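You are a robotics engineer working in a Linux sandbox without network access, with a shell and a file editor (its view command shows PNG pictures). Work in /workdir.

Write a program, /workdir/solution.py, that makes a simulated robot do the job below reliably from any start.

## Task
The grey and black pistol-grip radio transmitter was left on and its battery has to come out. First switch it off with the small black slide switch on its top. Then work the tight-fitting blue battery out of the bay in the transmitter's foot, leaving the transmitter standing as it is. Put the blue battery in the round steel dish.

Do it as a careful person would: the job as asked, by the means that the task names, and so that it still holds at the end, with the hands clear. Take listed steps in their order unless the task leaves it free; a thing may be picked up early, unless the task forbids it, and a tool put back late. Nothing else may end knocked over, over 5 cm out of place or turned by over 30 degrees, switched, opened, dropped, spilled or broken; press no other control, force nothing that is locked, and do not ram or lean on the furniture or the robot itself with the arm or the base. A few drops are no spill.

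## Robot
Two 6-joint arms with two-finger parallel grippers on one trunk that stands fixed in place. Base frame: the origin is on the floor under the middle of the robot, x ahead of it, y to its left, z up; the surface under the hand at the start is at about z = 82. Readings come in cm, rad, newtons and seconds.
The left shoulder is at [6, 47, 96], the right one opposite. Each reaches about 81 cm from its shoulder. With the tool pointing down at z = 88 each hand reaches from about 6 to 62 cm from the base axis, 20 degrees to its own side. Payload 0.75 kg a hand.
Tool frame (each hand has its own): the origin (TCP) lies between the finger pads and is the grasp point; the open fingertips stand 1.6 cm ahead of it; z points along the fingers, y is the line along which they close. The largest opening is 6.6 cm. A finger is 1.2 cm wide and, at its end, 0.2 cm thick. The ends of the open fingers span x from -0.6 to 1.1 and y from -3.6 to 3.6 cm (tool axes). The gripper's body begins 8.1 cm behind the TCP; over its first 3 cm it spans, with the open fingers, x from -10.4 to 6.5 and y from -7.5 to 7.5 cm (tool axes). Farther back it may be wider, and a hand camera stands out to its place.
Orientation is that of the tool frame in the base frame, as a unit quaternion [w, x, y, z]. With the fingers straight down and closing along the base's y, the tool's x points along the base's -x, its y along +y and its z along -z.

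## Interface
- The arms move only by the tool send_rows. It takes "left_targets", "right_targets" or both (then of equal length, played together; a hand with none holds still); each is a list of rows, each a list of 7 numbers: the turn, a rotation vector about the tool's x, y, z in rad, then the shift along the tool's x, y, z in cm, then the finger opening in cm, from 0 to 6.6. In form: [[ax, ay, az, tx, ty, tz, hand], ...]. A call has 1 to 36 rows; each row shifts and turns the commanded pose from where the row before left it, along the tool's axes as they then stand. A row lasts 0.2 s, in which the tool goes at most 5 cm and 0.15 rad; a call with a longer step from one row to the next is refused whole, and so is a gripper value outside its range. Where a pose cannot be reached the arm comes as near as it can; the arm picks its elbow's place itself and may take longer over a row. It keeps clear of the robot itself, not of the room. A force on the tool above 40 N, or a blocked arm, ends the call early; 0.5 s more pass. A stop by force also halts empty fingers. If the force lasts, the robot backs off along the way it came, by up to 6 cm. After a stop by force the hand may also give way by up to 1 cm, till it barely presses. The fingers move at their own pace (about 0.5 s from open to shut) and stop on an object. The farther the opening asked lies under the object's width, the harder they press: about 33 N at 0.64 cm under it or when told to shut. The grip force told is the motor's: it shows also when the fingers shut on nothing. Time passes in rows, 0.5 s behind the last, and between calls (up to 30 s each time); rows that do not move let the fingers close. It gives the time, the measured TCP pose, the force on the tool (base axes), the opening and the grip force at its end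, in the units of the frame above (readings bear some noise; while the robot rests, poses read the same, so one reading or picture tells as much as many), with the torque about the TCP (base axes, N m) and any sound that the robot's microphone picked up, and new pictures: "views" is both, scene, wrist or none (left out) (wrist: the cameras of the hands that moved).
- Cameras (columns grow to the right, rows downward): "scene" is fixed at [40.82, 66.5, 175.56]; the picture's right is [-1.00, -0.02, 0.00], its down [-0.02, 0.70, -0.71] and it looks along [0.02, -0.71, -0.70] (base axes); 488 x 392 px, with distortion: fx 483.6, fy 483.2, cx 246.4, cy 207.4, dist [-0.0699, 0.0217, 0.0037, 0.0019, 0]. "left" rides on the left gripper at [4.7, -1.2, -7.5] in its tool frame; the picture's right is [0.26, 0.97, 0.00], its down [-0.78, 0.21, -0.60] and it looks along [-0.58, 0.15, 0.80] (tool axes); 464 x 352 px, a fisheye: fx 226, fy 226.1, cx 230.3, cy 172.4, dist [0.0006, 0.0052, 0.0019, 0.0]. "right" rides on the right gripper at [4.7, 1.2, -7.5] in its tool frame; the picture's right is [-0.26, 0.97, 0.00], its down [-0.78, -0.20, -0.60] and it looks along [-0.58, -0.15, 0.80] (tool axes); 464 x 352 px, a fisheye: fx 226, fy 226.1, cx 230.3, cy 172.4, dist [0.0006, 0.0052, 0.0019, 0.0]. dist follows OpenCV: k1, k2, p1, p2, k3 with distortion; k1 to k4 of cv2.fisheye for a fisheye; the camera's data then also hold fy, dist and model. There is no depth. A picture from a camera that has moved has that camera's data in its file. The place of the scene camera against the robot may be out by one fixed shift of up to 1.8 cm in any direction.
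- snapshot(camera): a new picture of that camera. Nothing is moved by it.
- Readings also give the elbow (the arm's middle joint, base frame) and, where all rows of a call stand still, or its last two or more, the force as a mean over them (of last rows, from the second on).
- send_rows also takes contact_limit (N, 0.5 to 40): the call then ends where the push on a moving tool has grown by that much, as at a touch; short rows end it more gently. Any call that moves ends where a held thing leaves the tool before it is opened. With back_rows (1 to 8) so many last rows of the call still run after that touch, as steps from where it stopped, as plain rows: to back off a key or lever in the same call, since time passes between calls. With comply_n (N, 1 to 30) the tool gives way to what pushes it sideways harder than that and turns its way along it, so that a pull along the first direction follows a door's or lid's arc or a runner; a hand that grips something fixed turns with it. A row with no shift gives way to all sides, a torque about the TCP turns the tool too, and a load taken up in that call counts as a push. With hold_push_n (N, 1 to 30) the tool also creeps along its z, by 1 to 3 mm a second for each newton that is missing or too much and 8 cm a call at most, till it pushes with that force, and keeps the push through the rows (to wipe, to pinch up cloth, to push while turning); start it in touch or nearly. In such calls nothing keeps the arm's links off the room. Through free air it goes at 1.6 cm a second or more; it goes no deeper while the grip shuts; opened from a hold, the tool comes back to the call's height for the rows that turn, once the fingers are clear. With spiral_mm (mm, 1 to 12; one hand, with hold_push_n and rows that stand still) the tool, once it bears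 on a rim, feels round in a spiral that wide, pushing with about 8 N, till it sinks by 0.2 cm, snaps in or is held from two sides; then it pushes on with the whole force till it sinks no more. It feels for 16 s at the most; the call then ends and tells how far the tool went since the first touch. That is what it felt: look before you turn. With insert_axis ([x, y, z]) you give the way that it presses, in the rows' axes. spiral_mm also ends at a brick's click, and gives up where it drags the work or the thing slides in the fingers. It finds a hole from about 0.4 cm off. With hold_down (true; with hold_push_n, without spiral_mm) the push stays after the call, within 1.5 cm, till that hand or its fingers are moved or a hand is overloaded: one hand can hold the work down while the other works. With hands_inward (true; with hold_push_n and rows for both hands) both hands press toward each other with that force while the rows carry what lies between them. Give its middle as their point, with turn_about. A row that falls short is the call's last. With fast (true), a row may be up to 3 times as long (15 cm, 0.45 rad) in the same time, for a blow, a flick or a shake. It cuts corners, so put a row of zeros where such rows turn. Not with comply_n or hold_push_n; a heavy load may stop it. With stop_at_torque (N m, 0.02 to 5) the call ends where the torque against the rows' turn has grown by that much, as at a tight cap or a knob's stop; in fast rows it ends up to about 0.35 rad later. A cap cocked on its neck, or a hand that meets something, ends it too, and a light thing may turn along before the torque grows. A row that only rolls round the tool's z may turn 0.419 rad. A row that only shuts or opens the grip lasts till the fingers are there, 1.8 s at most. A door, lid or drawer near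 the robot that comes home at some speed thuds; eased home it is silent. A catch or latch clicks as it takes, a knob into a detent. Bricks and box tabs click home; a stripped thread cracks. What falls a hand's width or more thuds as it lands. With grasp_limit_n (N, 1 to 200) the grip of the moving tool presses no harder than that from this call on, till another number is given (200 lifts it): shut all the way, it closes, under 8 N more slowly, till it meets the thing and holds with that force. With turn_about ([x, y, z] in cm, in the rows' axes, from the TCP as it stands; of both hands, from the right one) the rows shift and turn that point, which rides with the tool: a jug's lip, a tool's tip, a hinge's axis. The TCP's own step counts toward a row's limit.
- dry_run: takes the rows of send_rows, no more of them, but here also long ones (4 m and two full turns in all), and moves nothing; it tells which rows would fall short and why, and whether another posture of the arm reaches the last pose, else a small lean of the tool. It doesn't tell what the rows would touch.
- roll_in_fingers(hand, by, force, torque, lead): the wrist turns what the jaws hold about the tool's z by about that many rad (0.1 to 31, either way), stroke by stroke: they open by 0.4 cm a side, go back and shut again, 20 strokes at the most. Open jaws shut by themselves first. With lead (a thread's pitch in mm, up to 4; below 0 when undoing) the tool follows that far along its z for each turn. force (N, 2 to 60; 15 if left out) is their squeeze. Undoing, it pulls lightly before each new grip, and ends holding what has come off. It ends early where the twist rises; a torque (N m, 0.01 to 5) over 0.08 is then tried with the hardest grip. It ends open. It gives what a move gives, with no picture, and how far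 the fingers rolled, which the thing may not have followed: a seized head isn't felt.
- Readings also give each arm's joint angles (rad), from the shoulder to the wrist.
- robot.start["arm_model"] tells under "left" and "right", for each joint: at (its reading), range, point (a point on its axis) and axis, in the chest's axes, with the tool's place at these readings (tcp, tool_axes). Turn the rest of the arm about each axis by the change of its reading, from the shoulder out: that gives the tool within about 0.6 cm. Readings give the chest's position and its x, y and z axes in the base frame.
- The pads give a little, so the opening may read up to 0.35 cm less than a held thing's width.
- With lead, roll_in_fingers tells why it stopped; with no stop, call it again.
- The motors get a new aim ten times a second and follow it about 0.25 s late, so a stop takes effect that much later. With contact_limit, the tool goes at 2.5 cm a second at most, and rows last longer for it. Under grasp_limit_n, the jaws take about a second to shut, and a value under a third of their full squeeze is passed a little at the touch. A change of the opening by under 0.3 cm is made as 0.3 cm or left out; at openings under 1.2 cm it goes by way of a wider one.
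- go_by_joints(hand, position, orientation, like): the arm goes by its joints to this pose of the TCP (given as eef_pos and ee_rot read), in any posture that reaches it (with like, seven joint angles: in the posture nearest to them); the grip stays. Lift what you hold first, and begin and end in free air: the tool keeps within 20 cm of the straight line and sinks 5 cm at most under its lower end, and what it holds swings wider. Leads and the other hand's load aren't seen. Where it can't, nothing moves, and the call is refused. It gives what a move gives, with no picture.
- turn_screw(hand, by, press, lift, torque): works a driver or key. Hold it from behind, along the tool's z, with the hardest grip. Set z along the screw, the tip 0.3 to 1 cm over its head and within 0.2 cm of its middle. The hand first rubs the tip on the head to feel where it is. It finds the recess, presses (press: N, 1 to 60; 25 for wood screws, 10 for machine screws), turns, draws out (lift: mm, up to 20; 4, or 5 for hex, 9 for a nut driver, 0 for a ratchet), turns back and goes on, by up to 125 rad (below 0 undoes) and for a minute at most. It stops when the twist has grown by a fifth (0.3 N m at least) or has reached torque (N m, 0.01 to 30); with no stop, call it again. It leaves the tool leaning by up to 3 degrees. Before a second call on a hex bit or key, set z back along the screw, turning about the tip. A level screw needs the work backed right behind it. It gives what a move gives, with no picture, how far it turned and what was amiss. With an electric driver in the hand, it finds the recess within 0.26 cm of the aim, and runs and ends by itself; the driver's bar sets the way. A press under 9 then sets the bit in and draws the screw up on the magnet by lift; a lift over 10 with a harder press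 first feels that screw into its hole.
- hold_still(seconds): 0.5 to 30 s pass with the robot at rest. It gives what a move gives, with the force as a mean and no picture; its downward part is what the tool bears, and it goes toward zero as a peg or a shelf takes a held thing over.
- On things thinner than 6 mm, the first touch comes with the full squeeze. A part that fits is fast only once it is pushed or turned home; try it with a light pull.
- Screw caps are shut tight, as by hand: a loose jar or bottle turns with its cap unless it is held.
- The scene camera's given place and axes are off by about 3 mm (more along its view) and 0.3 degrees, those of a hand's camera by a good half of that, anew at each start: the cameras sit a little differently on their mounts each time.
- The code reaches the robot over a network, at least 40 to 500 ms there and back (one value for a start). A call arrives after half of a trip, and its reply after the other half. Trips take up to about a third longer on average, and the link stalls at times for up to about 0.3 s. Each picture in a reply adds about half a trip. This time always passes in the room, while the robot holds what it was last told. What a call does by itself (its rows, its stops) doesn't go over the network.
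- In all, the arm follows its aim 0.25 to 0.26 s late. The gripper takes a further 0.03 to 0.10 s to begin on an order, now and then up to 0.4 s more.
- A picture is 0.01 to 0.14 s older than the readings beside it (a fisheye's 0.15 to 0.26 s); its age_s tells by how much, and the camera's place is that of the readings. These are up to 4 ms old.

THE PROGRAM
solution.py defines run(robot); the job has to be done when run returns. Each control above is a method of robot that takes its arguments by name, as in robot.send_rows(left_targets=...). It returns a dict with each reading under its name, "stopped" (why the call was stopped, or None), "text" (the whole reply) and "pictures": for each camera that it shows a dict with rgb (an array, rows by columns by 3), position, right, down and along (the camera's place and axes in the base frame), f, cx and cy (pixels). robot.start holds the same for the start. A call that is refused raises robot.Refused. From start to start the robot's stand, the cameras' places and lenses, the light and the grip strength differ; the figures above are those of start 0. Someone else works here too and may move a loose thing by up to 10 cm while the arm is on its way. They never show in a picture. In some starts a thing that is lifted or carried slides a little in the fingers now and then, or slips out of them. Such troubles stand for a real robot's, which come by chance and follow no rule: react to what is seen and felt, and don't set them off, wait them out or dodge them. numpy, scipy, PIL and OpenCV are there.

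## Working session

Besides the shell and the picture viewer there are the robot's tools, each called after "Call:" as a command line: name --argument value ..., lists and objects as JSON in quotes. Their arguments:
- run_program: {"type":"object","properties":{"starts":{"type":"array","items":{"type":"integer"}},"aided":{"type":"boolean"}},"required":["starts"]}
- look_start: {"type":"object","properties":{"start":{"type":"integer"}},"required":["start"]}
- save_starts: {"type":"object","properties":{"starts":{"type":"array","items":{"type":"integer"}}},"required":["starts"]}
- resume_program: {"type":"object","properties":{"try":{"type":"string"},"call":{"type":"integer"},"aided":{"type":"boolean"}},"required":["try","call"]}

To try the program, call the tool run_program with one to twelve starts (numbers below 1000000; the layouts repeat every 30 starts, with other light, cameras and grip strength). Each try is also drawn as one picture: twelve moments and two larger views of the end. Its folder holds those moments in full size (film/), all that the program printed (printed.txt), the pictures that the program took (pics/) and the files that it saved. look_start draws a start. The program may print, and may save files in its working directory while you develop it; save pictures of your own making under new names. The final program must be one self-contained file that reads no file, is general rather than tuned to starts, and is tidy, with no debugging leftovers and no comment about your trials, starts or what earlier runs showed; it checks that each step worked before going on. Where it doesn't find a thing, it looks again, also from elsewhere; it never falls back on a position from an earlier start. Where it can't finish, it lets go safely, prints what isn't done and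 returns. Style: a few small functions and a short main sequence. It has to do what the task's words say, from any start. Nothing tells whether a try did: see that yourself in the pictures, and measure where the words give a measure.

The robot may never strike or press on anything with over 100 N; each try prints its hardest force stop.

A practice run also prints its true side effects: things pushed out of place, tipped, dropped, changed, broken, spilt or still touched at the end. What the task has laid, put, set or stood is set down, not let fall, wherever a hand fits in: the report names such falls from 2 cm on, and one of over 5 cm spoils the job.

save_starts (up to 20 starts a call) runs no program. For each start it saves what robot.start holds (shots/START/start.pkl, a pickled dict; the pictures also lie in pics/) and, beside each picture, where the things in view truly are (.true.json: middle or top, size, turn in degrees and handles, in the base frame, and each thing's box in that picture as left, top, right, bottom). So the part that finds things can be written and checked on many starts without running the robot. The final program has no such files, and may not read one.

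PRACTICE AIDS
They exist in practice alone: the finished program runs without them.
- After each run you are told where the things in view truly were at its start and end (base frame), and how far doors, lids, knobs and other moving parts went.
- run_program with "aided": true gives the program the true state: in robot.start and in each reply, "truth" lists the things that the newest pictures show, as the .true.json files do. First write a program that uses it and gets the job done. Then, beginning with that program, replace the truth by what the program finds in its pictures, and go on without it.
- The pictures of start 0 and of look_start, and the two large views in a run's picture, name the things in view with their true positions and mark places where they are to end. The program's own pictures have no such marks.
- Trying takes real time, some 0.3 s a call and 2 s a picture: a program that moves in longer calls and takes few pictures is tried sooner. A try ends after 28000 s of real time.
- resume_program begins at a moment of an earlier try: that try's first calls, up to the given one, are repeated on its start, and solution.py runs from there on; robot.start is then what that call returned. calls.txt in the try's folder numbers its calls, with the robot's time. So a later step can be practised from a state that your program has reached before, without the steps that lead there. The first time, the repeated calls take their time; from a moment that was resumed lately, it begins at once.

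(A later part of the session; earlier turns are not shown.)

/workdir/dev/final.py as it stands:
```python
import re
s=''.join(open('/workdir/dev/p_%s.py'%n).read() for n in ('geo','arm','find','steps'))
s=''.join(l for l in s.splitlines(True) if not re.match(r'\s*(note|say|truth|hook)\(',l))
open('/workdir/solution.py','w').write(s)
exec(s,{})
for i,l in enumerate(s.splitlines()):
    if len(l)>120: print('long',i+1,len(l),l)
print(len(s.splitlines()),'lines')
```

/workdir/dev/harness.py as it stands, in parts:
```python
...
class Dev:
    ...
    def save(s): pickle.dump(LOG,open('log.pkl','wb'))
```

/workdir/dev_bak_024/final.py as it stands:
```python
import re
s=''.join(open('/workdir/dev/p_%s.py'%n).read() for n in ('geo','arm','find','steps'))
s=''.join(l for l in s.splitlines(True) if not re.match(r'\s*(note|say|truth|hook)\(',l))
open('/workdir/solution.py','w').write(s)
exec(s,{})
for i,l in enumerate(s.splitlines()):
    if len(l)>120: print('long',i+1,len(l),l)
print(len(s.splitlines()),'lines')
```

```bash
cd /workdir && python3 dev/final.py && cp solution.py dev/final_B.py && md5sum solution.py && diff dev/final_A.py solution.py | grep '^>' 
```

```text
868 lines
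fb3e76641efd2e7b6a237f69497fb74e  solution.py
> def cone(*rings):
>     """An upright round solid from the radius and the height of its ends."""
>     return [(x, y, z) for radius, z in rings for x, y in circle(0, 0, radius, 40)]
> 
> 
> DISH_FROM_ABOVE = {"opening": cone((5.78, 2.5), (5.78, 2.45)), "floor": cone((4.4, .45), (4.4, .4))}
> DISH = {"rim": DISH_FROM_ABOVE["opening"], "wall": cone((5.78, 2.45), (5.2, .65))}
> def dish_match(picture, model, pose):
>     """How well (0 to 1) a dish at this pose explains the picture; most of it has to show, and not edge-on.
> 
>     From above, either its opening or its floor may stand out; from the side, rim and wall both have to fit.
>     """
>     if in_view(picture, apply(relative, DISH["rim"])).mean() < .55 or inv(relative)[2, 3] < 4.5:
>     matches = [points.sum() / max(len(points), 25) for points in part_matches(picture, model, pose).values()]
>     outline_match, full_contrast = (np.mean(matches), .15) if model is DISH else (max(matches), .4)
>     return outline_match * np.clip(contrast / full_contrast, 0, 1)
> def search_dish(picture, model=DISH_FROM_ABOVE, expected=WORKPLACE @ frame((0, 15, 0)), extent=30):
>     poses = [fit(picture, model, guess, [tilt] * 3 + [.9, .9, .5], picture["pose"][:3, 3])[1] for guess in guesses]
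>     return best((dish_match(picture, model, pose), pose) for pose in poses)
>         match, pose = search_dish(arm.look(), DISH, guess, 13)
>         if match > .6:
>     obstacles = [apply(dish, DISH["wall"])] + [apply(place, part) for part in BODY.values()]
>     seen, grasp = go_before_battery(arm, battery, obstacles)
```

Call:
run_program --starts '[136,137,138,139,140,141,142,143,144,145,146,147]' --aided false

```text
start 136: the program ran to its end; ended at 161 s after 118 calls; force stops 0; side effects: none; picture: runs/026_start136/film.png
truly, at the start (base frame, cm): transmitter switch middle [47.7, 0.0, 101.8], slid to 1.2 (shut 0.0, open 1.2); radio transmitter middle [49.9, 0.0, 95.1], turned 0.0 degrees; transmitter battery middle [47.1, 0.0, 85.3], turned 0.0 degrees; steel parts dish middle [47.0, 18.0, 83.2], turned -90.0 degrees; lid middle [62.0, 47.0, 98.3], turned -90.0 degrees; front foam wheel middle [56.6, -37.7, 85.0], turned -57.0 degrees; fuel bottle middle [62.0, 47.0, 90.4], turned -90.0 degrees; front left steering knuckle middle [57.4, -37.2, 85.0], turned to -0.0 degrees (shut -18.0, open 18.0); exhaust coupler middle [60.5, -43.5, 83.3], turned -90.0 degrees
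truly, at the end (base frame, cm): transmitter switch middle [46.8, 0.0, 101.8], slid to 0.0 (shut 0.0, open 1.2); radio transmitter middle [50.2, 0.0, 95.1], turned 0.0 degrees; transmitter battery middle [47.2, 18.2, 83.1], turned 1.0 degrees; steel parts dish middle [47.0, 18.0, 83.2], turned -90.0 degrees; lid middle [62.0, 47.0, 98.3], turned -90.0 degrees; front foam wheel middle [56.6, -37.7, 85.0], turned -57.0 degrees; fuel bottle middle [62.0, 47.0, 90.4], turned -90.0 degrees; front left steering knuckle middle [57.4, -37.2, 85.0], turned to -0.0 degrees (shut -18.0, open 18.0); exhaust coupler middle [60.5, -43.5, 83.3], turned -90.0 degrees; front left suspension arm middle [60.2, -36.1, 84.1], turned to -0.0 degrees (shut 0.0, open 4.0); front belt pulley middle [62.1, -41.3, 84.2], turned to 1.4 degrees (shut 0.0, open 360.0); exhaust coupler middle [61.7, -45.0, 83.3], turned -90.0 degrees
truly, parts that move: transmitter switch slides from 0 (shut) to 12 (open) mm: 12 at the start, -0 to 12 on the way, 0 at the end; front left steering knuckle turns from -18 (shut) to 18 (open) degrees: -0 at the start, -0 to -0 on the way, -0 at the end; transmitter steering wheel turns from -35 (shut) to 35 (open) degrees: -0 at the start, -0 to -0 on the way, 0 at the end; transmitter brake trigger turns from 0 (shut) to 22 (open) degrees: -0 at the start, -0 to -0 on the way, -0 at the end; front left suspension arm turns from 0 (shut) to 4 (open) degrees: -0 at the start, -0 to -0 on the way, -0 at the end; front belt pulley turns from 0 (shut) to 360 (open) degrees: 1.4 at the start, 1.4 to 1.4 on the way, 1.4 at the end; front right suspension arm turns from 0 (shut) to 4 (open) degrees: -0 at the start, -0 to -0 on the way, -0 at the end; tank lid turns from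 0 (shut) to 85 (open) degrees: -0 at the start, -0 to -0 on the way, -0 at the end

start 137: the program ran to its end; ended at 184 s after 113 calls; force stops 0; side effects: none; picture: runs/026_start137/film.png
truly, at the start (base frame, cm): transmitter switch middle [47.7, -5.0, 101.8], slid to 1.2 (shut 0.0, open 1.2); radio transmitter middle [49.9, -5.0, 95.1], turned 0.0 degrees; transmitter battery middle [47.1, -5.0, 85.3], turned 0.0 degrees; steel parts dish middle [47.0, 13.0, 83.2], turned -90.0 degrees; lid middle [62.0, 42.0, 98.3], turned -90.0 degrees; front foam wheel middle [56.6, -42.7, 85.0], turned -57.0 degrees; front left steering knuckle middle [57.4, -42.2, 85.0], turned to -0.0 degrees (shut -18.0, open 18.0); fuel bottle middle [62.0, 42.0, 90.4], turned -90.0 degrees; front left suspension arm middle [60.2, -41.1, 84.1], turned to -0.0 degrees (shut 0.0, open 4.0); exhaust coupler middle [60.5, -48.5, 83.3], turned -90.0 degrees
truly, at the end (base frame, cm): transmitter switch middle [46.8, -5.0, 101.8], slid to 0.0 (shut 0.0, open 1.2); radio transmitter middle [50.2, -5.0, 95.1], turned 0.0 degrees; transmitter battery middle [47.3, 13.2, 83.1], turned -3.0 degrees; steel parts dish middle [47.0, 13.0, 83.2], turned -90.0 degrees; lid middle [62.0, 42.0, 98.3], turned -90.0 degrees; front foam wheel middle [56.6, -42.7, 85.0], turned -57.0 degrees; front left steering knuckle middle [57.4, -42.2, 85.0], turned to -0.0 degrees (shut -18.0, open 18.0); fuel bottle middle [62.0, 42.0, 90.4], turned -90.0 degrees; front left suspension arm middle [60.2, -41.1, 84.1], turned to -0.0 degrees (shut 0.0, open 4.0); exhaust coupler middle [60.5, -48.5, 83.3], turned -90.0 degrees; front belt pulley middle [62.1, -46.3, 84.2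], turned to 1.4 degrees (shut 0.0, open 360.0); exhaust coupler middle [61.7, -50.0, 83.3], turned -90.0 degrees
truly, parts that move: transmitter switch slides from 0 (shut) to 12 (open) mm: 12 at the start, -0 to 12 on the way, 0 at the end; front left steering knuckle turns from -18 (shut) to 18 (open) degrees: -0 at the start, -0 to -0 on the way, -0 at the end; front left suspension arm turns from 0 (shut) to 4 (open) degrees: -0 at the start, -0 to -0 on the way, -0 at the end; transmitter steering wheel turns from -35 (shut) to 35 (open) degrees: -0 at the start, -0 to -0 on the way, -0 at the end; transmitter brake trigger turns from 0 (shut) to 22 (open) degrees: -0 at the start, -0 to -0 on the way, -0 at the end; front belt pulley turns from 0 (shut) to 360 (open) degrees: 1.4 at the start, 1.4 to 1.4 on the way, 1.4 at the end; front right suspension arm turns from 0 (shut) to 4 (open) degrees: -0 at the start, -0 to -0 on the way, -0 at the end; front right steering knuckle turns from -18 (shut) to 18 (open) degrees: -0 at the start, -0 to -0 on the way, -0 at the end

start 138: the program ran to its end; ended at 216 s after 168 calls; force stops 0; side effects: none; picture: runs/026_start138/film.png
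truly, at the start (base frame, cm): transmitter switch middle [52.7, -5.0, 101.8], slid to 1.2 (shut 0.0, open 1.2); radio transmitter middle [54.9, -5.0, 95.1], turned 0.0 degrees; transmitter battery middle [52.1, -5.0, 85.3], turned 0.0 degrees; steel parts dish middle [52.0, 13.0, 83.2], turned -90.0 degrees; lid middle [67.0, 42.0, 98.3], turned -90.0 degrees; front foam wheel middle [61.6, -42.7, 85.0], turned -57.0 degrees
truly, at the end (base frame, cm): transmitter switch middle [51.6, -5.1, 101.8], slid to 0.0 (shut 0.0, open 1.2); radio transmitter middle [55.0, -5.1, 95.1], turned 1.0 degrees; transmitter battery middle [50.9, 13.2, 83.1], turned -6.0 degrees; steel parts dish middle [52.0, 13.0, 83.2], turned -90.0 degrees; lid middle [67.0, 42.0, 98.3], turned -90.0 degrees; front foam wheel middle [61.6, -42.7, 85.0], turned -57.0 degrees; front left steering knuckle middle [62.4, -42.2, 85.0], turned to -0.0 degrees (shut -18.0, open 18.0)
truly, parts that move: transmitter switch slides from 0 (shut) to 12 (open) mm: 12 at the start, -0 to 12 on the way, 0 at the end; transmitter steering wheel turns from -35 (shut) to 35 (open) degrees: -0 at the start, -0 to -0 on the way, -0 at the end; front left steering knuckle turns from -18 (shut) to 18 (open) degrees: -0 at the start, -0 to -0 on the way, -0 at the end; front left suspension arm turns from 0 (shut) to 4 (open) degrees: -0 at the start, -0 to -0 on the way, -0 at the end; front belt pulley turns from 0 (shut) to 360 (open) degrees: 1.4 at the start, 1.4 to 1.4 on the way, 1.4 at the end; front right suspension arm turns from 0 (shut) to 4 (open) degrees: -0 at the start, -0 to -0 on the way, -0 at the end; tank lid turns from 0 (shut) to 85 (open) degrees: -0 at the start, -0 to -0 on the way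, -0 at the end; transmitter brake trigger turns from 0 (shut) to 22 (open) degrees: -0 at the start, -0 to -0 on the way, -0 at the end
move_battery: a move was stopped (stopped in row 1 (left hand): the held thing left the tool; the commanded pose is now the measured one)

start 139: the program ran to its end; ended at 218 s after 161 calls; force stops 0; side effects: none; picture: runs/026_start139/film.png
truly, at the start (base frame, cm): transmitter switch middle [47.7, 0.0, 101.8], slid to 1.2 (shut 0.0, open 1.2); radio transmitter middle [49.9, 0.0, 95.1], turned 0.0 degrees; transmitter battery middle [47.1, 0.0, 85.3], turned 0.0 degrees; steel parts dish middle [47.0, 18.0, 83.2], turned -90.0 degrees; lid middle [62.0, 47.0, 98.3], turned -90.0 degrees; front foam wheel middle [56.6, -37.7, 85.0], turned -57.0 degrees; fuel bottle middle [62.0, 47.0, 90.4], turned -90.0 degrees; exhaust coupler middle [60.5, -43.5, 83.3], turned -90.0 degrees
truly, at the end (base frame, cm): transmitter switch middle [46.5, 0.0, 101.8], slid to 0.0 (shut 0.0, open 1.2); radio transmitter middle [49.9, 0.0, 95.1], turned 1.0 degrees; transmitter battery middle [46.8, 18.3, 83.1], turned -1.0 degrees; steel parts dish middle [47.0, 18.0, 83.2], turned -90.0 degrees; lid middle [62.0, 47.0, 98.3], turned -90.0 degrees; front foam wheel middle [56.6, -37.7, 85.0], turned -57.0 degrees; fuel bottle middle [62.0, 47.0, 90.4], turned -90.0 degrees; exhaust coupler middle [60.5, -43.5, 83.3], turned -90.0 degrees; front left suspension arm middle [60.2, -36.1, 84.1], turned to -0.0 degrees (shut 0.0, open 4.0); pinion gear middle [60.4, -51.1, 82.4], turned -90.0 degrees; front belt pulley middle [62.1, -41.3, 84.2], turned to 1.4 degrees (shut 0.0, open 360.0); exhaust coupler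 middle [61.7, -45.0, 83.3], turned -90.0 degrees
truly, parts that move: transmitter switch slides from 0 (shut) to 12 (open) mm: 12 at the start, -0 to 12 on the way, 0 at the end; transmitter steering wheel turns from -35 (shut) to 35 (open) degrees: -0 at the start, -0 to -0 on the way, -0 at the end; transmitter brake trigger turns from 0 (shut) to 22 (open) degrees: -0 at the start, -0 to -0 on the way, -0 at the end; front left suspension arm turns from 0 (shut) to 4 (open) degrees: -0 at the start, -0 to -0 on the way, -0 at the end; front right suspension arm turns from 0 (shut) to 4 (open) degrees: -0 at the start, -0 to -0 on the way, -0 at the end; front right steering knuckle turns from -18 (shut) to 18 (open) degrees: -0 at the start, -0 to -0 on the way, -0 at the end; front belt pulley turns from 0 (shut) to 360 (open) degrees: 1.4 at the start, 1.4 to 1.4 on the way, 1.4 at the end; tank lid turns from 0 (shut) to 85 (open) degrees: -0 at the start, -0 to -0 on the way, -0 at the end
move_battery: a move was stopped (stopped in row 1 (left hand): the held thing left the tool; the commanded pose is now the measured one)

start 140: the program ran to its end; ended at 155 s after 115 calls; force stops 0; side effects: none; picture: runs/026_start140/film.png
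truly, at the start (base frame, cm): transmitter switch middle [47.7, -5.0, 101.8], slid to 1.2 (shut 0.0, open 1.2); radio transmitter middle [49.9, -5.0, 95.1], turned 0.0 degrees; transmitter battery middle [47.1, -5.0, 85.3], turned 0.0 degrees; steel parts dish middle [47.0, 13.0, 83.2], turned -90.0 degrees; lid middle [62.0, 42.0, 98.3], turned -90.0 degrees; front foam wheel middle [56.6, -42.7, 85.0], turned -57.0 degrees; fuel bottle middle [62.0, 42.0, 90.4], turned -90.0 degrees; front left suspension arm middle [60.2, -41.1, 84.1], turned to -0.0 degrees (shut 0.0, open 4.0); exhaust coupler middle [60.5, -48.5, 83.3], turned -90.0 degrees
truly, at the end (base frame, cm): transmitter switch middle [46.8, -5.2, 101.8], slid to 0.0 (shut 0.0, open 1.2); radio transmitter middle [50.2, -5.2, 95.1], turned 1.0 degrees; transmitter battery middle [47.3, 13.1, 83.1], turned -6.0 degrees; steel parts dish middle [47.0, 13.0, 83.2], turned -90.0 degrees; lid middle [62.0, 42.0, 98.3], turned -90.0 degrees; front foam wheel middle [56.6, -42.7, 85.0], turned -57.0 degrees; fuel bottle middle [62.0, 42.0, 90.4], turned -90.0 degrees; front left suspension arm middle [60.2, -41.1, 84.1], turned to -0.0 degrees (shut 0.0, open 4.0); exhaust coupler middle [60.5, -48.5, 83.3], turned -90.0 degrees; front belt pulley middle [62.1, -46.3, 84.2], turned to 1.4 degrees (shut 0.0, open 360.0); exhaust coupler middle [61.7, -50.0, 83.3], turned -90.0 degrees
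truly, parts that move: transmitter switch slides from 0 (shut) to 12 (open) mm: 12 at the start, -0 to 12 on the way, 0 at the end; front left suspension arm turns from 0 (shut) to 4 (open) degrees: -0 at the start, -0 to -0 on the way, -0 at the end; transmitter steering wheel turns from -35 (shut) to 35 (open) degrees: -0 at the start, -0 to -0 on the way, -0 at the end; transmitter brake trigger turns from 0 (shut) to 22 (open) degrees: -0 at the start, -0 to -0 on the way, -0 at the end; front belt pulley turns from 0 (shut) to 360 (open) degrees: 1.4 at the start, 1.4 to 1.4 on the way, 1.4 at the end; front right suspension arm turns from 0 (shut) to 4 (open) degrees: -0 at the start, -0 to -0 on the way, -0 at the end; front right steering knuckle turns from -18 (shut) to 18 (open) degrees: -0 at the start, -0 to -0 on the way, -0 at the end; tank lid turns from 0 (shut) to 85 (open) degrees: -0 at the start, -0 to -0 on the way, -0 at the end

start 141: the program ran to its end; ended at 199 s after 116 calls; force stops 0; side effects: none; picture: runs/026_start141/film.png
truly, at the start (base frame, cm): transmitter switch middle [47.7, 0.0, 101.8], slid to 1.2 (shut 0.0, open 1.2); radio transmitter middle [49.9, 0.0, 95.1], turned 0.0 degrees; transmitter battery middle [47.1, 0.0, 85.3], turned 0.0 degrees; steel parts dish middle [47.0, 18.0, 83.2], turned -90.0 degrees; lid middle [62.0, 47.0, 98.3], turned -90.0 degrees; front foam wheel middle [56.6, -37.7, 85.0], turned -57.0 degrees; fuel bottle middle [62.0, 47.0, 90.4], turned -90.0 degrees; front left steering knuckle middle [57.4, -37.2, 85.0], turned to -0.0 degrees (shut -18.0, open 18.0); exhaust coupler middle [60.5, -43.5, 83.3], turned -90.0 degrees
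truly, at the end (base frame, cm): transmitter switch middle [46.5, -0.1, 101.8], slid to 0.0 (shut 0.0, open 1.2); radio transmitter middle [49.9, 0.0, 95.1], turned 0.0 degrees; transmitter battery middle [47.3, 18.1, 83.1], turned 0.0 degrees; steel parts dish middle [47.0, 18.0, 83.2], turned -90.0 degrees; lid middle [62.0, 47.0, 98.3], turned -90.0 degrees; front foam wheel middle [56.6, -37.7, 85.0], turned -57.0 degrees; fuel bottle middle [62.0, 47.0, 90.4], turned -90.0 degrees; exhaust coupler middle [60.5, -43.5, 83.3], turned -90.0 degrees; front left suspension arm middle [60.2, -36.1, 84.1], turned to -0.0 degrees (shut 0.0, open 4.0); front left tie rod middle [62.0, -38.2, 84.9], turned to 0.0 degrees (shut -20.0, open 20.0); exhaust coupler middle [61.7, -45.0, 83.3], turned -90.0 degrees; front belt pulley middle [62.1, -41.3, 84.2], turned to 1.4 degrees (shut 0.0, open 360.0)
truly, parts that move: transmitter switch slides from 0 (shut) to 12 (open) mm: 12 at the start, -0 to 12 on the way, 0 at the end; front left steering knuckle turns from -18 (shut) to 18 (open) degrees: -0 at the start, -0 to -0 on the way, -0 at the end; transmitter steering wheel turns from -35 (shut) to 35 (open) degrees: -0 at the start, -0 to -0 on the way, -0 at the end; transmitter brake trigger turns from 0 (shut) to 22 (open) degrees: -0 at the start, -0 to -0 on the way, -0 at the end; front left suspension arm turns from 0 (shut) to 4 (open) degrees: -0 at the start, -0 to -0 on the way, -0 at the end; front left tie rod turns from -20 (shut) to 20 (open) degrees: 0 at the start, 0 to 0 on the way, 0 at the end; front right suspension arm turns from 0 (shut) to 4 (open) degrees: -0 at the start, -0 to -0 on the way, -0 at the end; front belt pulley turns from 0 (shut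) to 360 (open) degrees: 1.4 at the start, 1.4 to 1.4 on the way, 1.4 at the end

start 142: the program ran to its end; ended at 173 s after 112 calls; force stops 0; side effects: none; picture: runs/026_start142/film.png
truly, at the start (base frame, cm): transmitter switch middle [47.7, -5.0, 101.8], slid to 1.2 (shut 0.0, open 1.2); radio transmitter middle [49.9, -5.0, 95.1], turned 0.0 degrees; transmitter battery middle [47.1, -5.0, 85.3], turned 0.0 degrees; steel parts dish middle [47.0, 13.0, 83.2], turned -90.0 degrees; lid middle [62.0, 42.0, 98.3], turned -90.0 degrees; front foam wheel middle [56.6, -42.7, 85.0], turned -57.0 degrees; front left steering knuckle middle [57.4, -42.2, 85.0], turned to -0.0 degrees (shut -18.0, open 18.0); fuel bottle middle [62.0, 42.0, 90.4], turned -90.0 degrees; front left suspension arm middle [60.2, -41.1, 84.1], turned to -0.0 degrees (shut 0.0, open 4.0); exhaust coupler middle [60.5, -48.5, 83.3], turned -90.0 degrees
truly, at the end (base frame, cm): transmitter switch middle [46.7, -4.9, 101.8], slid to 0.0 (shut 0.0, open 1.2); radio transmitter middle [50.1, -4.9, 95.1], turned 0.0 degrees; transmitter battery middle [47.3, 12.9, 83.1], turned -7.0 degrees; steel parts dish middle [47.0, 13.0, 83.2], turned -90.0 degrees; lid middle [62.0, 42.0, 98.3], turned -90.0 degrees; front foam wheel middle [56.6, -42.7, 85.0], turned -57.0 degrees; front left steering knuckle middle [57.4, -42.2, 85.0], turned to -0.0 degrees (shut -18.0, open 18.0); fuel bottle middle [62.0, 42.0, 90.4], turned -90.0 degrees; front left suspension arm middle [60.2, -41.1, 84.1], turned to -0.0 degrees (shut 0.0, open 4.0); exhaust coupler middle [60.5, -48.5, 83.3], turned -90.0 degrees; front belt pulley middle [62.1, -46.3, 84.2],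 turned to 1.4 degrees (shut 0.0, open 360.0); exhaust coupler middle [61.7, -50.0, 83.3], turned -90.0 degrees
truly, parts that move: transmitter switch slides from 0 (shut) to 12 (open) mm: 12 at the start, -0 to 12 on the way, 0 at the end; front left steering knuckle turns from -18 (shut) to 18 (open) degrees: -0 at the start, -0 to -0 on the way, -0 at the end; front left suspension arm turns from 0 (shut) to 4 (open) degrees: -0 at the start, -0 to -0 on the way, -0 at the end; transmitter steering wheel turns from -35 (shut) to 35 (open) degrees: -0 at the start, -0 to -0 on the way, 0 at the end; transmitter brake trigger turns from 0 (shut) to 22 (open) degrees: -0 at the start, -0 to -0 on the way, -0 at the end; front belt pulley turns from 0 (shut) to 360 (open) degrees: 1.4 at the start, 1.4 to 1.4 on the way, 1.4 at the end; front right suspension arm turns from 0 (shut) to 4 (open) degrees: -0 at the start, -0 to -0 on the way, -0 at the end; front right steering knuckle turns from -18 (shut) to 18 (open) degrees: -0 at the start, -0 to -0 on the way, -0 at the end

start 143: the program ran to its end; ended at 153 s after 114 calls; force stops 0; side effects: none; picture: runs/026_start143/film.png
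truly, at the start (base frame, cm): transmitter switch middle [47.7, 0.0, 101.8], slid to 1.2 (shut 0.0, open 1.2); radio transmitter middle [49.9, 0.0, 95.1], turned 0.0 degrees; transmitter battery middle [47.1, 0.0, 85.3], turned 0.0 degrees; steel parts dish middle [47.0, 18.0, 83.2], turned -90.0 degrees; lid middle [62.0, 47.0, 98.3], turned -90.0 degrees; front foam wheel middle [56.6, -37.7, 85.0], turned -57.0 degrees; fuel bottle middle [62.0, 47.0, 90.4], turned -90.0 degrees; exhaust coupler middle [60.5, -43.5, 83.3], turned -90.0 degrees
truly, at the end (base frame, cm): transmitter switch middle [46.5, 0.0, 101.8], slid to 0.0 (shut 0.0, open 1.2); radio transmitter middle [49.9, 0.0, 95.1], turned 0.0 degrees; transmitter battery middle [47.3, 18.0, 83.1], turned -3.0 degrees; steel parts dish middle [47.0, 18.0, 83.2], turned -90.0 degrees; lid middle [62.0, 47.0, 98.3], turned -90.0 degrees; front foam wheel middle [56.6, -37.7, 85.0], turned -57.0 degrees; fuel bottle middle [62.0, 47.0, 90.4], turned -90.0 degrees; exhaust coupler middle [60.5, -43.5, 83.3], turned -90.0 degrees; front left suspension arm middle [60.2, -36.1, 84.1], turned to -0.0 degrees (shut 0.0, open 4.0); front belt pulley middle [62.1, -41.3, 84.2], turned to 1.4 degrees (shut 0.0, open 360.0); exhaust coupler middle [61.7, -45.0, 83.3], turned -90.0 degrees
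truly, parts that move: transmitter switch slides from 0 (shut) to 12 (open) mm: 12 at the start, -0 to 12 on the way, 0 at the end; transmitter steering wheel turns from -35 (shut) to 35 (open) degrees: -0 at the start, -0 to -0 on the way, 0 at the end; transmitter brake trigger turns from 0 (shut) to 22 (open) degrees: -0 at the start, -0 to -0 on the way, -0 at the end; front left suspension arm turns from 0 (shut) to 4 (open) degrees: -0 at the start, -0 to -0 on the way, -0 at the end; front right suspension arm turns from 0 (shut) to 4 (open) degrees: -0 at the start, -0 to -0 on the way, -0 at the end; front belt pulley turns from 0 (shut) to 360 (open) degrees: 1.4 at the start, 1.4 to 1.4 on the way, 1.4 at the end; tank lid turns from 0 (shut) to 85 (open) degrees: -0 at the start, -0 to -0 on the way, -0 at the end; charger start key slides from 0 (shut) to 2 (open) mm: -0 at the start, -0 to -0 on the way, -0 at the end

start 144: the program ran to its end; ended at 150 s after 119 calls; force stops 0; side effects: none; picture: runs/026_start144/film.png
truly, at the start (base frame, cm): transmitter switch middle [47.7, -5.0, 101.8], slid to 1.2 (shut 0.0, open 1.2); radio transmitter middle [49.9, -5.0, 95.1], turned 0.0 degrees; transmitter battery middle [47.1, -5.0, 85.3], turned 0.0 degrees; steel parts dish middle [47.0, 13.0, 83.2], turned -90.0 degrees; lid middle [62.0, 42.0, 98.3], turned -90.0 degrees; front foam wheel middle [56.6, -42.7, 85.0], turned -57.0 degrees; fuel bottle middle [62.0, 42.0, 90.4], turned -90.0 degrees; front left suspension arm middle [60.2, -41.1, 84.1], turned to -0.0 degrees (shut 0.0, open 4.0); exhaust coupler middle [60.5, -48.5, 83.3], turned -90.0 degrees; front belt pulley middle [62.1, -46.3, 84.2], turned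 to 1.4 degrees (shut 0.0, open 360.0)
truly, at the end (base frame, cm): transmitter switch middle [46.8, -4.9, 101.8], slid to 0.0 (shut 0.0, open 1.2); radio transmitter middle [50.2, -4.9, 95.1], turned 0.0 degrees; transmitter battery middle [47.2, 13.0, 83.1], turned -9.0 degrees; steel parts dish middle [47.0, 13.0, 83.2], turned -90.0 degrees; lid middle [62.0, 42.0, 98.3], turned -90.0 degrees; front foam wheel middle [56.6, -42.7, 85.0], turned -57.0 degrees; front left steering knuckle middle [57.4, -42.2, 85.0], turned to -0.0 degrees (shut -18.0, open 18.0); fuel bottle middle [62.0, 42.0, 90.4], turned -90.0 degrees; front left suspension arm middle [60.2, -41.1, 84.1], turned to -0.0 degrees (shut 0.0, open 4.0); exhaust coupler middle [60.5, -48.5, 83.3], turned -90.0 degrees; front left tie rod middle [62.0, -43.2, 84.9], turned to 0.0 degrees (shut -20.0, open 20.0); front belt pulley middle [62.1, -46.3, 84.2], turned to 1.4 degrees (shut 0.0, open 360.0); exhaust coupler middle [61.7, -50.0, 83.3], turned -90.0 degrees
truly, parts that move: transmitter switch slides from 0 (shut) to 12 (open) mm: 12 at the start, -0 to 12 on the way, 0 at the end; front left suspension arm turns from 0 (shut) to 4 (open) degrees: -0 at the start, -0 to -0 on the way, -0 at the end; front belt pulley turns from 0 (shut) to 360 (open) degrees: 1.4 at the start, 1.4 to 1.4 on the way, 1.4 at the end; transmitter steering wheel turns from -35 (shut) to 35 (open) degrees: -0 at the start, -0 to -0 on the way, -0 at the end; transmitter brake trigger turns from 0 (shut) to 22 (open) degrees: -0 at the start, -0 to -0 on the way, -0 at the end; front right suspension arm turns from 0 (shut) to 4 (open) degrees: -0 at the start, -0 to -0 on the way, -0 at the end; front right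 steering knuckle turns from -18 (shut) to 18 (open) degrees: -0 at the start, -0 to -0 on the way, -0 at the end; tank lid turns from 0 (shut) to 85 (open) degrees: -0 at the start, -0 to -0 on the way, -0 at the end

start 145: the program ran to its end; ended at 180 s after 132 calls; force stops 0; side effects: none; picture: runs/026_start145/film.png
truly, at the start (base frame, cm): transmitter switch middle [47.7, -5.0, 101.8], slid to 1.2 (shut 0.0, open 1.2); radio transmitter middle [49.9, -5.0, 95.1], turned 0.0 degrees; transmitter battery middle [47.1, -5.0, 85.3], turned 0.0 degrees; steel parts dish middle [47.0, 13.0, 83.2], turned -90.0 degrees; lid middle [62.0, 42.0, 98.3], turned -90.0 degrees; front foam wheel middle [56.6, -42.7, 85.0], turned -57.0 degrees; front left steering knuckle middle [57.4, -42.2, 85.0], turned to -0.0 degrees (shut -18.0, open 18.0); fuel bottle middle [62.0, 42.0, 90.4], turned -90.0 degrees; front left suspension arm middle [60.2, -41.1, 84.1], turned to -0.0 degrees (shut 0.0, open 4.0); exhaust coupler middle [60.5, -48.5, 83.3], turned -90.0 degrees
truly, at the end (base frame, cm): transmitter switch middle [46.2, -5.2, 101.8], slid to 0.0 (shut 0.0, open 1.2); radio transmitter middle [49.6, -5.2, 95.1], turned 1.0 degrees; transmitter battery middle [47.4, 12.8, 83.1], turned -8.0 degrees; steel parts dish middle [47.0, 13.0, 83.2], turned -90.0 degrees; lid middle [62.0, 42.0, 98.3], turned -90.0 degrees; front foam wheel middle [56.6, -42.7, 85.0], turned -57.0 degrees; front left steering knuckle middle [57.4, -42.2, 85.0], turned to -0.0 degrees (shut -18.0, open 18.0); fuel bottle middle [62.0, 42.0, 90.4], turned -90.0 degrees; front left suspension arm middle [60.2, -41.1, 84.1], turned to -0.0 degrees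 (shut 0.0, open 4.0); exhaust coupler middle [60.5, -48.5, 83.3], turned -90.0 degrees; front left tie rod middle [62.0, -43.2, 84.9], turned to 0.0 degrees (shut -20.0, open 20.0); front belt pulley middle [62.1, -46.3, 84.2], turned to 1.4 degrees (shut 0.0, open 360.0); exhaust coupler middle [61.7, -50.0, 83.3], turned -90.0 degrees
truly, parts that move: transmitter switch slides from 0 (shut) to 12 (open) mm: 12 at the start, -0 to 12 on the way, 0 at the end; front left steering knuckle turns from -18 (shut) to 18 (open) degrees: -0 at the start, -0 to -0 on the way, -0 at the end; front left suspension arm turns from 0 (shut) to 4 (open) degrees: -0 at the start, -0 to -0 on the way, -0 at the end; transmitter steering wheel turns from -35 (shut) to 35 (open) degrees: -0 at the start, -0 to -0 on the way, -0 at the end; transmitter brake trigger turns from 0 (shut) to 22 (open) degrees: -0 at the start, -0 to -0 on the way, -0 at the end; front right suspension arm turns from 0 (shut) to 4 (open) degrees: -0 at the start, -0 to -0 on the way, -0 at the end; front belt pulley turns from 0 (shut) to 360 (open) degrees: 1.4 at the start, 1.4 to 1.4 on the way, 1.4 at the end; front right steering knuckle turns from -18 (shut) to 18 (open) degrees: -0 at the start, -0 to -0 on the way, -0 at the end

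start 146: the program ran to its end; ended at 157 s after 118 calls; force stops 0; side effects: none; picture: runs/026_start146/film.png
truly, at the start (base frame, cm): transmitter switch middle [47.7, -5.0, 101.8], slid to 1.2 (shut 0.0, open 1.2); radio transmitter middle [49.9, -5.0, 95.1], turned 0.0 degrees; transmitter battery middle [47.1, -5.0, 85.3], turned 0.0 degrees; steel parts dish middle [47.0, 13.0, 83.2], turned -90.0 degrees; lid middle [62.0, 42.0, 98.3], turned -90.0 degrees; front foam wheel middle [56.6, -42.7, 85.0], turned -57.0 degrees; front left steering knuckle middle [57.4, -42.2, 85.0], turned to -0.0 degrees (shut -18.0, open 18.0); fuel bottle middle [62.0, 42.0, 90.4], turned -90.0 degrees; front left suspension arm middle [60.2, -41.1, 84.1], turned to -0.0 degrees (shut 0.0, open 4.0); exhaust coupler middle [60.5, -48.5, 83.3], turned -90.0 degrees
truly, at the end (base frame, cm): transmitter switch middle [46.5, -4.9, 101.8], slid to 0.0 (shut 0.0, open 1.2); radio transmitter middle [49.9, -4.9, 95.1], turned 0.0 degrees; transmitter battery middle [47.2, 13.1, 83.1], turned -4.0 degrees; steel parts dish middle [47.0, 13.0, 83.2], turned -90.0 degrees; lid middle [62.0, 42.0, 98.3], turned -90.0 degrees; front foam wheel middle [56.6, -42.7, 85.0], turned -57.0 degrees; front left steering knuckle middle [57.4, -42.2, 85.0], turned to -0.0 degrees (shut -18.0, open 18.0); fuel bottle middle [62.0, 42.0, 90.4], turned -90.0 degrees; front left suspension arm middle [60.2, -41.1, 84.1], turned to -0.0 degrees (shut 0.0, open 4.0); exhaust coupler middle [60.5, -48.5, 83.3], turned -90.0 degrees; front belt pulley middle [62.1, -46.3, 84.2], turned to 1.4 degrees (shut 0.0, open 360.0); exhaust coupler middle [61.7, -50.0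, 83.3], turned -90.0 degrees
truly, parts that move: transmitter switch slides from 0 (shut) to 12 (open) mm: 12 at the start, -0 to 12 on the way, 0 at the end; front left steering knuckle turns from -18 (shut) to 18 (open) degrees: -0 at the start, -0 to -0 on the way, -0 at the end; front left suspension arm turns from 0 (shut) to 4 (open) degrees: -0 at the start, -0 to -0 on the way, -0 at the end; transmitter steering wheel turns from -35 (shut) to 35 (open) degrees: -0 at the start, -0 to -0 on the way, 0 at the end; transmitter brake trigger turns from 0 (shut) to 22 (open) degrees: -0 at the start, -0 to -0 on the way, -0 at the end; front belt pulley turns from 0 (shut) to 360 (open) degrees: 1.4 at the start, 1.4 to 1.4 on the way, 1.4 at the end; front right suspension arm turns from 0 (shut) to 4 (open) degrees: -0 at the start, -0 to -0 on the way, -0 at the end; charger start key slides from 0 (shut) to 2 (open) mm: -0 at the start, -0 to -0 on the way, -0 at the end

start 147: the program ran to its end; ended at 216 s after 137 calls; force stops 0; side effects: none; picture: runs/026_start147/film.png
truly, at the start (base frame, cm): transmitter switch middle [47.7, -5.0, 101.8], slid to 1.2 (shut 0.0, open 1.2); radio transmitter middle [49.9, -5.0, 95.1], turned 0.0 degrees; transmitter battery middle [47.1, -5.0, 85.3], turned 0.0 degrees; steel parts dish middle [47.0, 13.0, 83.2], turned -90.0 degrees; lid middle [62.0, 42.0, 98.3], turned -90.0 degrees; front foam wheel middle [56.6, -42.7, 85.0], turned -57.0 degrees; fuel bottle middle [62.0, 42.0, 90.4], turned -90.0 degrees; front left suspension arm middle [60.2, -41.1, 84.1], turned to -0.0 degrees (shut 0.0, open 4.0); exhaust coupler middle [60.5, -48.5, 83.3], turned -90.0 degrees
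truly, at the end (base frame, cm): transmitter switch middle [46.6, -5.0, 101.8], slid to 0.0 (shut 0.0, open 1.2); radio transmitter middle [50.0, -5.0, 95.1], turned 1.0 degrees; transmitter battery middle [47.2, 13.1, 83.1], turned -7.0 degrees; steel parts dish middle [47.0, 13.0, 83.2], turned -90.0 degrees; lid middle [62.0, 42.0, 98.3], turned -90.0 degrees; front foam wheel middle [56.6, -42.7, 85.0], turned -57.0 degrees; fuel bottle middle [62.0, 42.0, 90.4], turned -90.0 degrees; front left suspension arm middle [60.2, -41.1, 84.1], turned to -0.0 degrees (shut 0.0, open 4.0); exhaust coupler middle [60.5, -48.5, 83.3], turned -90.0 degrees; front belt pulley middle [62.1, -46.3, 84.2], turned to 1.4 degrees (shut 0.0, open 360.0); exhaust coupler middle [61.7, -50.0, 83.3], turned -90.0 degrees
truly, parts that move: transmitter switch slides from 0 (shut) to 12 (open) mm: 12 at the start, -0 to 12 on the way, 0 at the end; front left suspension arm turns from 0 (shut) to 4 (open) degrees: -0 at the start, -0 to -0 on the way, -0 at the end; transmitter steering wheel turns from -35 (shut) to 35 (open) degrees: -0 at the start, -0 to -0 on the way, -0 at the end; transmitter brake trigger turns from 0 (shut) to 22 (open) degrees: -0 at the start, -0 to -0 on the way, -0 at the end; front belt pulley turns from 0 (shut) to 360 (open) degrees: 1.4 at the start, 1.4 to 1.4 on the way, 1.4 at the end; front right suspension arm turns from 0 (shut) to 4 (open) degrees: -0 at the start, -0 to -0 on the way, -0 at the end; front right steering knuckle turns from -18 (shut) to 18 (open) degrees: -0 at the start, -0 to -0 on the way, -0 at the end; tank lid turns from 0 (shut) to 85 (open) degrees: -0 at the start, -0 to -0 on the way, -0 at the end
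```

```bash
cd /workdir && for s in 138 139; do echo "== $s"; awk '{printf "%s:%s ", $1, substr($4,1,4)}' runs/026_start$s/calls.txt | fold -w 230; echo; ls runs/026_start$s/pics | grep png | tr '\n' ' '; echo; done
```

```text
== 138
1:snap 2:go_b 3:snap 4:go_b 5:hold 6:snap 7:send 8:hold 9:snap 10:send 11:hold 12:snap 13:send 14:send 15:send 16:hold 17:snap 18:send 19:go_b 20:go_b 21:hold 22:snap 23:send 24:hold 25:snap 26:send 27:hold 28:snap 29:send 30:send
 31:hold 32:snap 33:send 34:send 35:send 36:send 37:hold 38:snap 39:send 40:hold 41:snap 42:send 43:send 44:send 45:hold 46:snap 47:send 48:go_b 49:go_b 50:snap 51:go_b 52:hold 53:snap 54:send 55:send 56:hold 57:snap 58:send 59:ho
ld 60:snap 61:send 62:send 63:hold 64:snap 65:send 66:send 67:send 68:hold 69:snap 70:send 71:send 72:send 73:send 74:hold 75:snap 76:send 77:send 78:hold 79:snap 80:send 81:send 82:hold 83:snap 84:send 85:hold 86:snap 87:send 88:
hold 89:snap 90:send 91:send 92:send 93:send 94:send 95:go_b 96:snap 97:go_b 98:hold 99:snap 100:send 101:send 102:hold 103:snap 104:send 105:send 106:send 107:hold 108:snap 109:send 110:send 111:send 112:send 113:send 114:send 11
5:send 116:go_b 117:snap 118:go_b 119:go_b 120:hold 121:snap 122:send 123:send 124:hold 125:snap 126:send 127:hold 128:snap 129:send 130:send 131:hold 132:snap 133:send 134:hold 135:snap 136:send 137:hold 138:snap 139:send 140:sen
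d 141:send 142:send 143:send 144:hold 145:snap 146:send 147:send 148:hold 149:snap 150:send 151:hold 152:snap 153:send 154:send 155:send 156:send 157:send 158:send 159:send 160:hold 161:snap 162:send 163:go_b 164:send 165:send 166
:send 167:send 168:go_b 
000_left.png 000_right.png 000_scene.png 001_scene.png 003_scene.png 006_right.png 010_right.png 013_right.png 019_right.png 025_left.png 029_left.png 032_left.png 037_left.png 044_left.png 047_left.png 053_left.png 058_scene.png 061_left.png 066_left.png 070_left.png 074_left.png 080_left.png 087_left.png 091_left.png 096_left.png 100_left.png 103_left.png 112_scene.png 115_left.png 120_left.png 126_left.png 136_scene.png 140_left.png 145_left.png 148_left.png 153_left.png 156_left.png 159_left.png 168_left.png 172_left.png 176_left.png 186_left.png 
== 139
1:snap 2:go_b 3:snap 4:go_b 5:hold 6:snap 7:send 8:hold 9:snap 10:send 11:hold 12:snap 13:send 14:hold 15:snap 16:send 17:go_b 18:go_b 19:hold 20:snap 21:send 22:hold 23:snap 24:send 25:send 26:send 27:hold 28:snap 29:send 30:hold
 31:snap 32:send 33:hold 34:snap 35:send 36:send 37:send 38:send 39:hold 40:snap 41:send 42:go_b 43:go_b 44:snap 45:go_b 46:hold 47:snap 48:send 49:send 50:hold 51:snap 52:send 53:hold 54:snap 55:send 56:send 57:send 58:hold 59:sn
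ap 60:send 61:send 62:send 63:send 64:hold 65:snap 66:send 67:hold 68:snap 69:send 70:send 71:hold 72:snap 73:send 74:hold 75:snap 76:send 77:hold 78:snap 79:send 80:send 81:send 82:send 83:send 84:go_b 85:snap 86:go_b 87:hold 88:
snap 89:send 90:hold 91:snap 92:send 93:send 94:hold 95:snap 96:send 97:send 98:send 99:send 100:hold 101:snap 102:send 103:send 104:send 105:send 106:send 107:send 108:send 109:go_b 110:snap 111:go_b 112:go_b 113:hold 114:snap 11
5:send 116:send 117:hold 118:snap 119:send 120:hold 121:snap 122:send 123:send 124:send 125:hold 126:snap 127:send 128:send 129:send 130:hold 131:snap 132:send 133:send 134:send 135:send 136:send 137:hold 138:snap 139:send 140:hol
d 141:snap 142:send 143:send 144:hold 145:snap 146:send 147:send 148:send 149:send 150:send 151:send 152:send 153:hold 154:snap 155:send 156:go_b 157:send 158:send 159:send 160:send 161:go_b 
000_left.png 000_right.png 000_scene.png 001_scene.png 003_scene.png 007_right.png 011_right.png 014_right.png 018_right.png 024_left.png 028_left.png 034_left.png 037_left.png 040_left.png 047_left.png 053_scene.png 056_left.png 061_left.png 065_left.png 070_left.png 077_left.png 081_left.png 085_left.png 089_left.png 092_left.png 101_scene.png 104_left.png 108_left.png 112_left.png 119_left.png 130_scene.png 134_left.png 139_left.png 142_left.png 148_left.png 153_left.png 162_left.png 165_left.png 170_left.png 180_left.png 
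```

View /workdir/runs/026_start139/film.png

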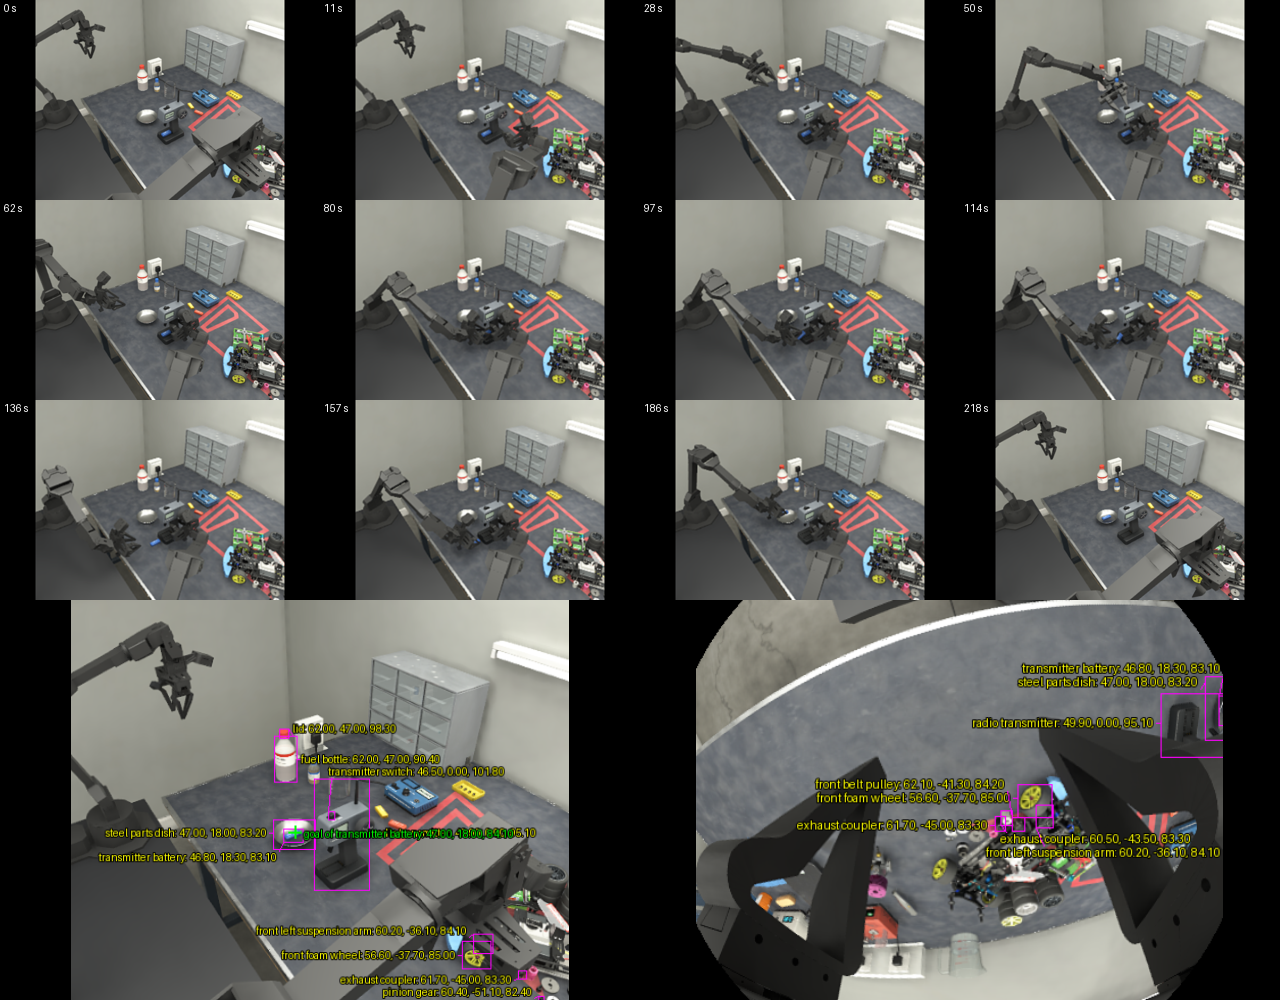

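```bash
cd /workdir && python3 - <<'E'
from PIL import Image
names=['026_start138/pics/100_left','026_start138/pics/103_left','026_start138/pics/115_left','026_start139/pics/089_left','026_start139/pics/092_left','026_start139/pics/104_left']
m=Image.new('RGB',(464*3,352*2))
for i,n in enumerate(names): m.paste(Image.open('runs/'+n+'.png').convert('RGB').rotate(180),(464*(i%3),352*(i//3)))
m.save('dev/m0.png')
E
sed -n 85,95p runs/026_start138/calls.txt | tr '\n' ';'; echo; sed -n 75,84p runs/026_start139/calls.txt | tr '\n' ';'
```

```text
85 95.9 s hold_still;86 95.9 s snapshot;87 97.4 s send_rows;88 98.5 s hold_still;89 98.5 s snapshot;90 100.2 s send_rows;91 101.2 s send_rows;92 102.5 s send_rows;93 104.3 s send_rows;94 105.7 s send_rows;95 107.0 s go_by_joints;
75 93.0 s snapshot;76 94.5 s send_rows;77 95.5 s hold_still;78 95.6 s snapshot;79 97.3 s send_rows;80 98.3 s send_rows;81 100.3 s send_rows;82 102.3 s send_rows;83 105.2 s send_rows;84 106.7 s go_by_joints;
```

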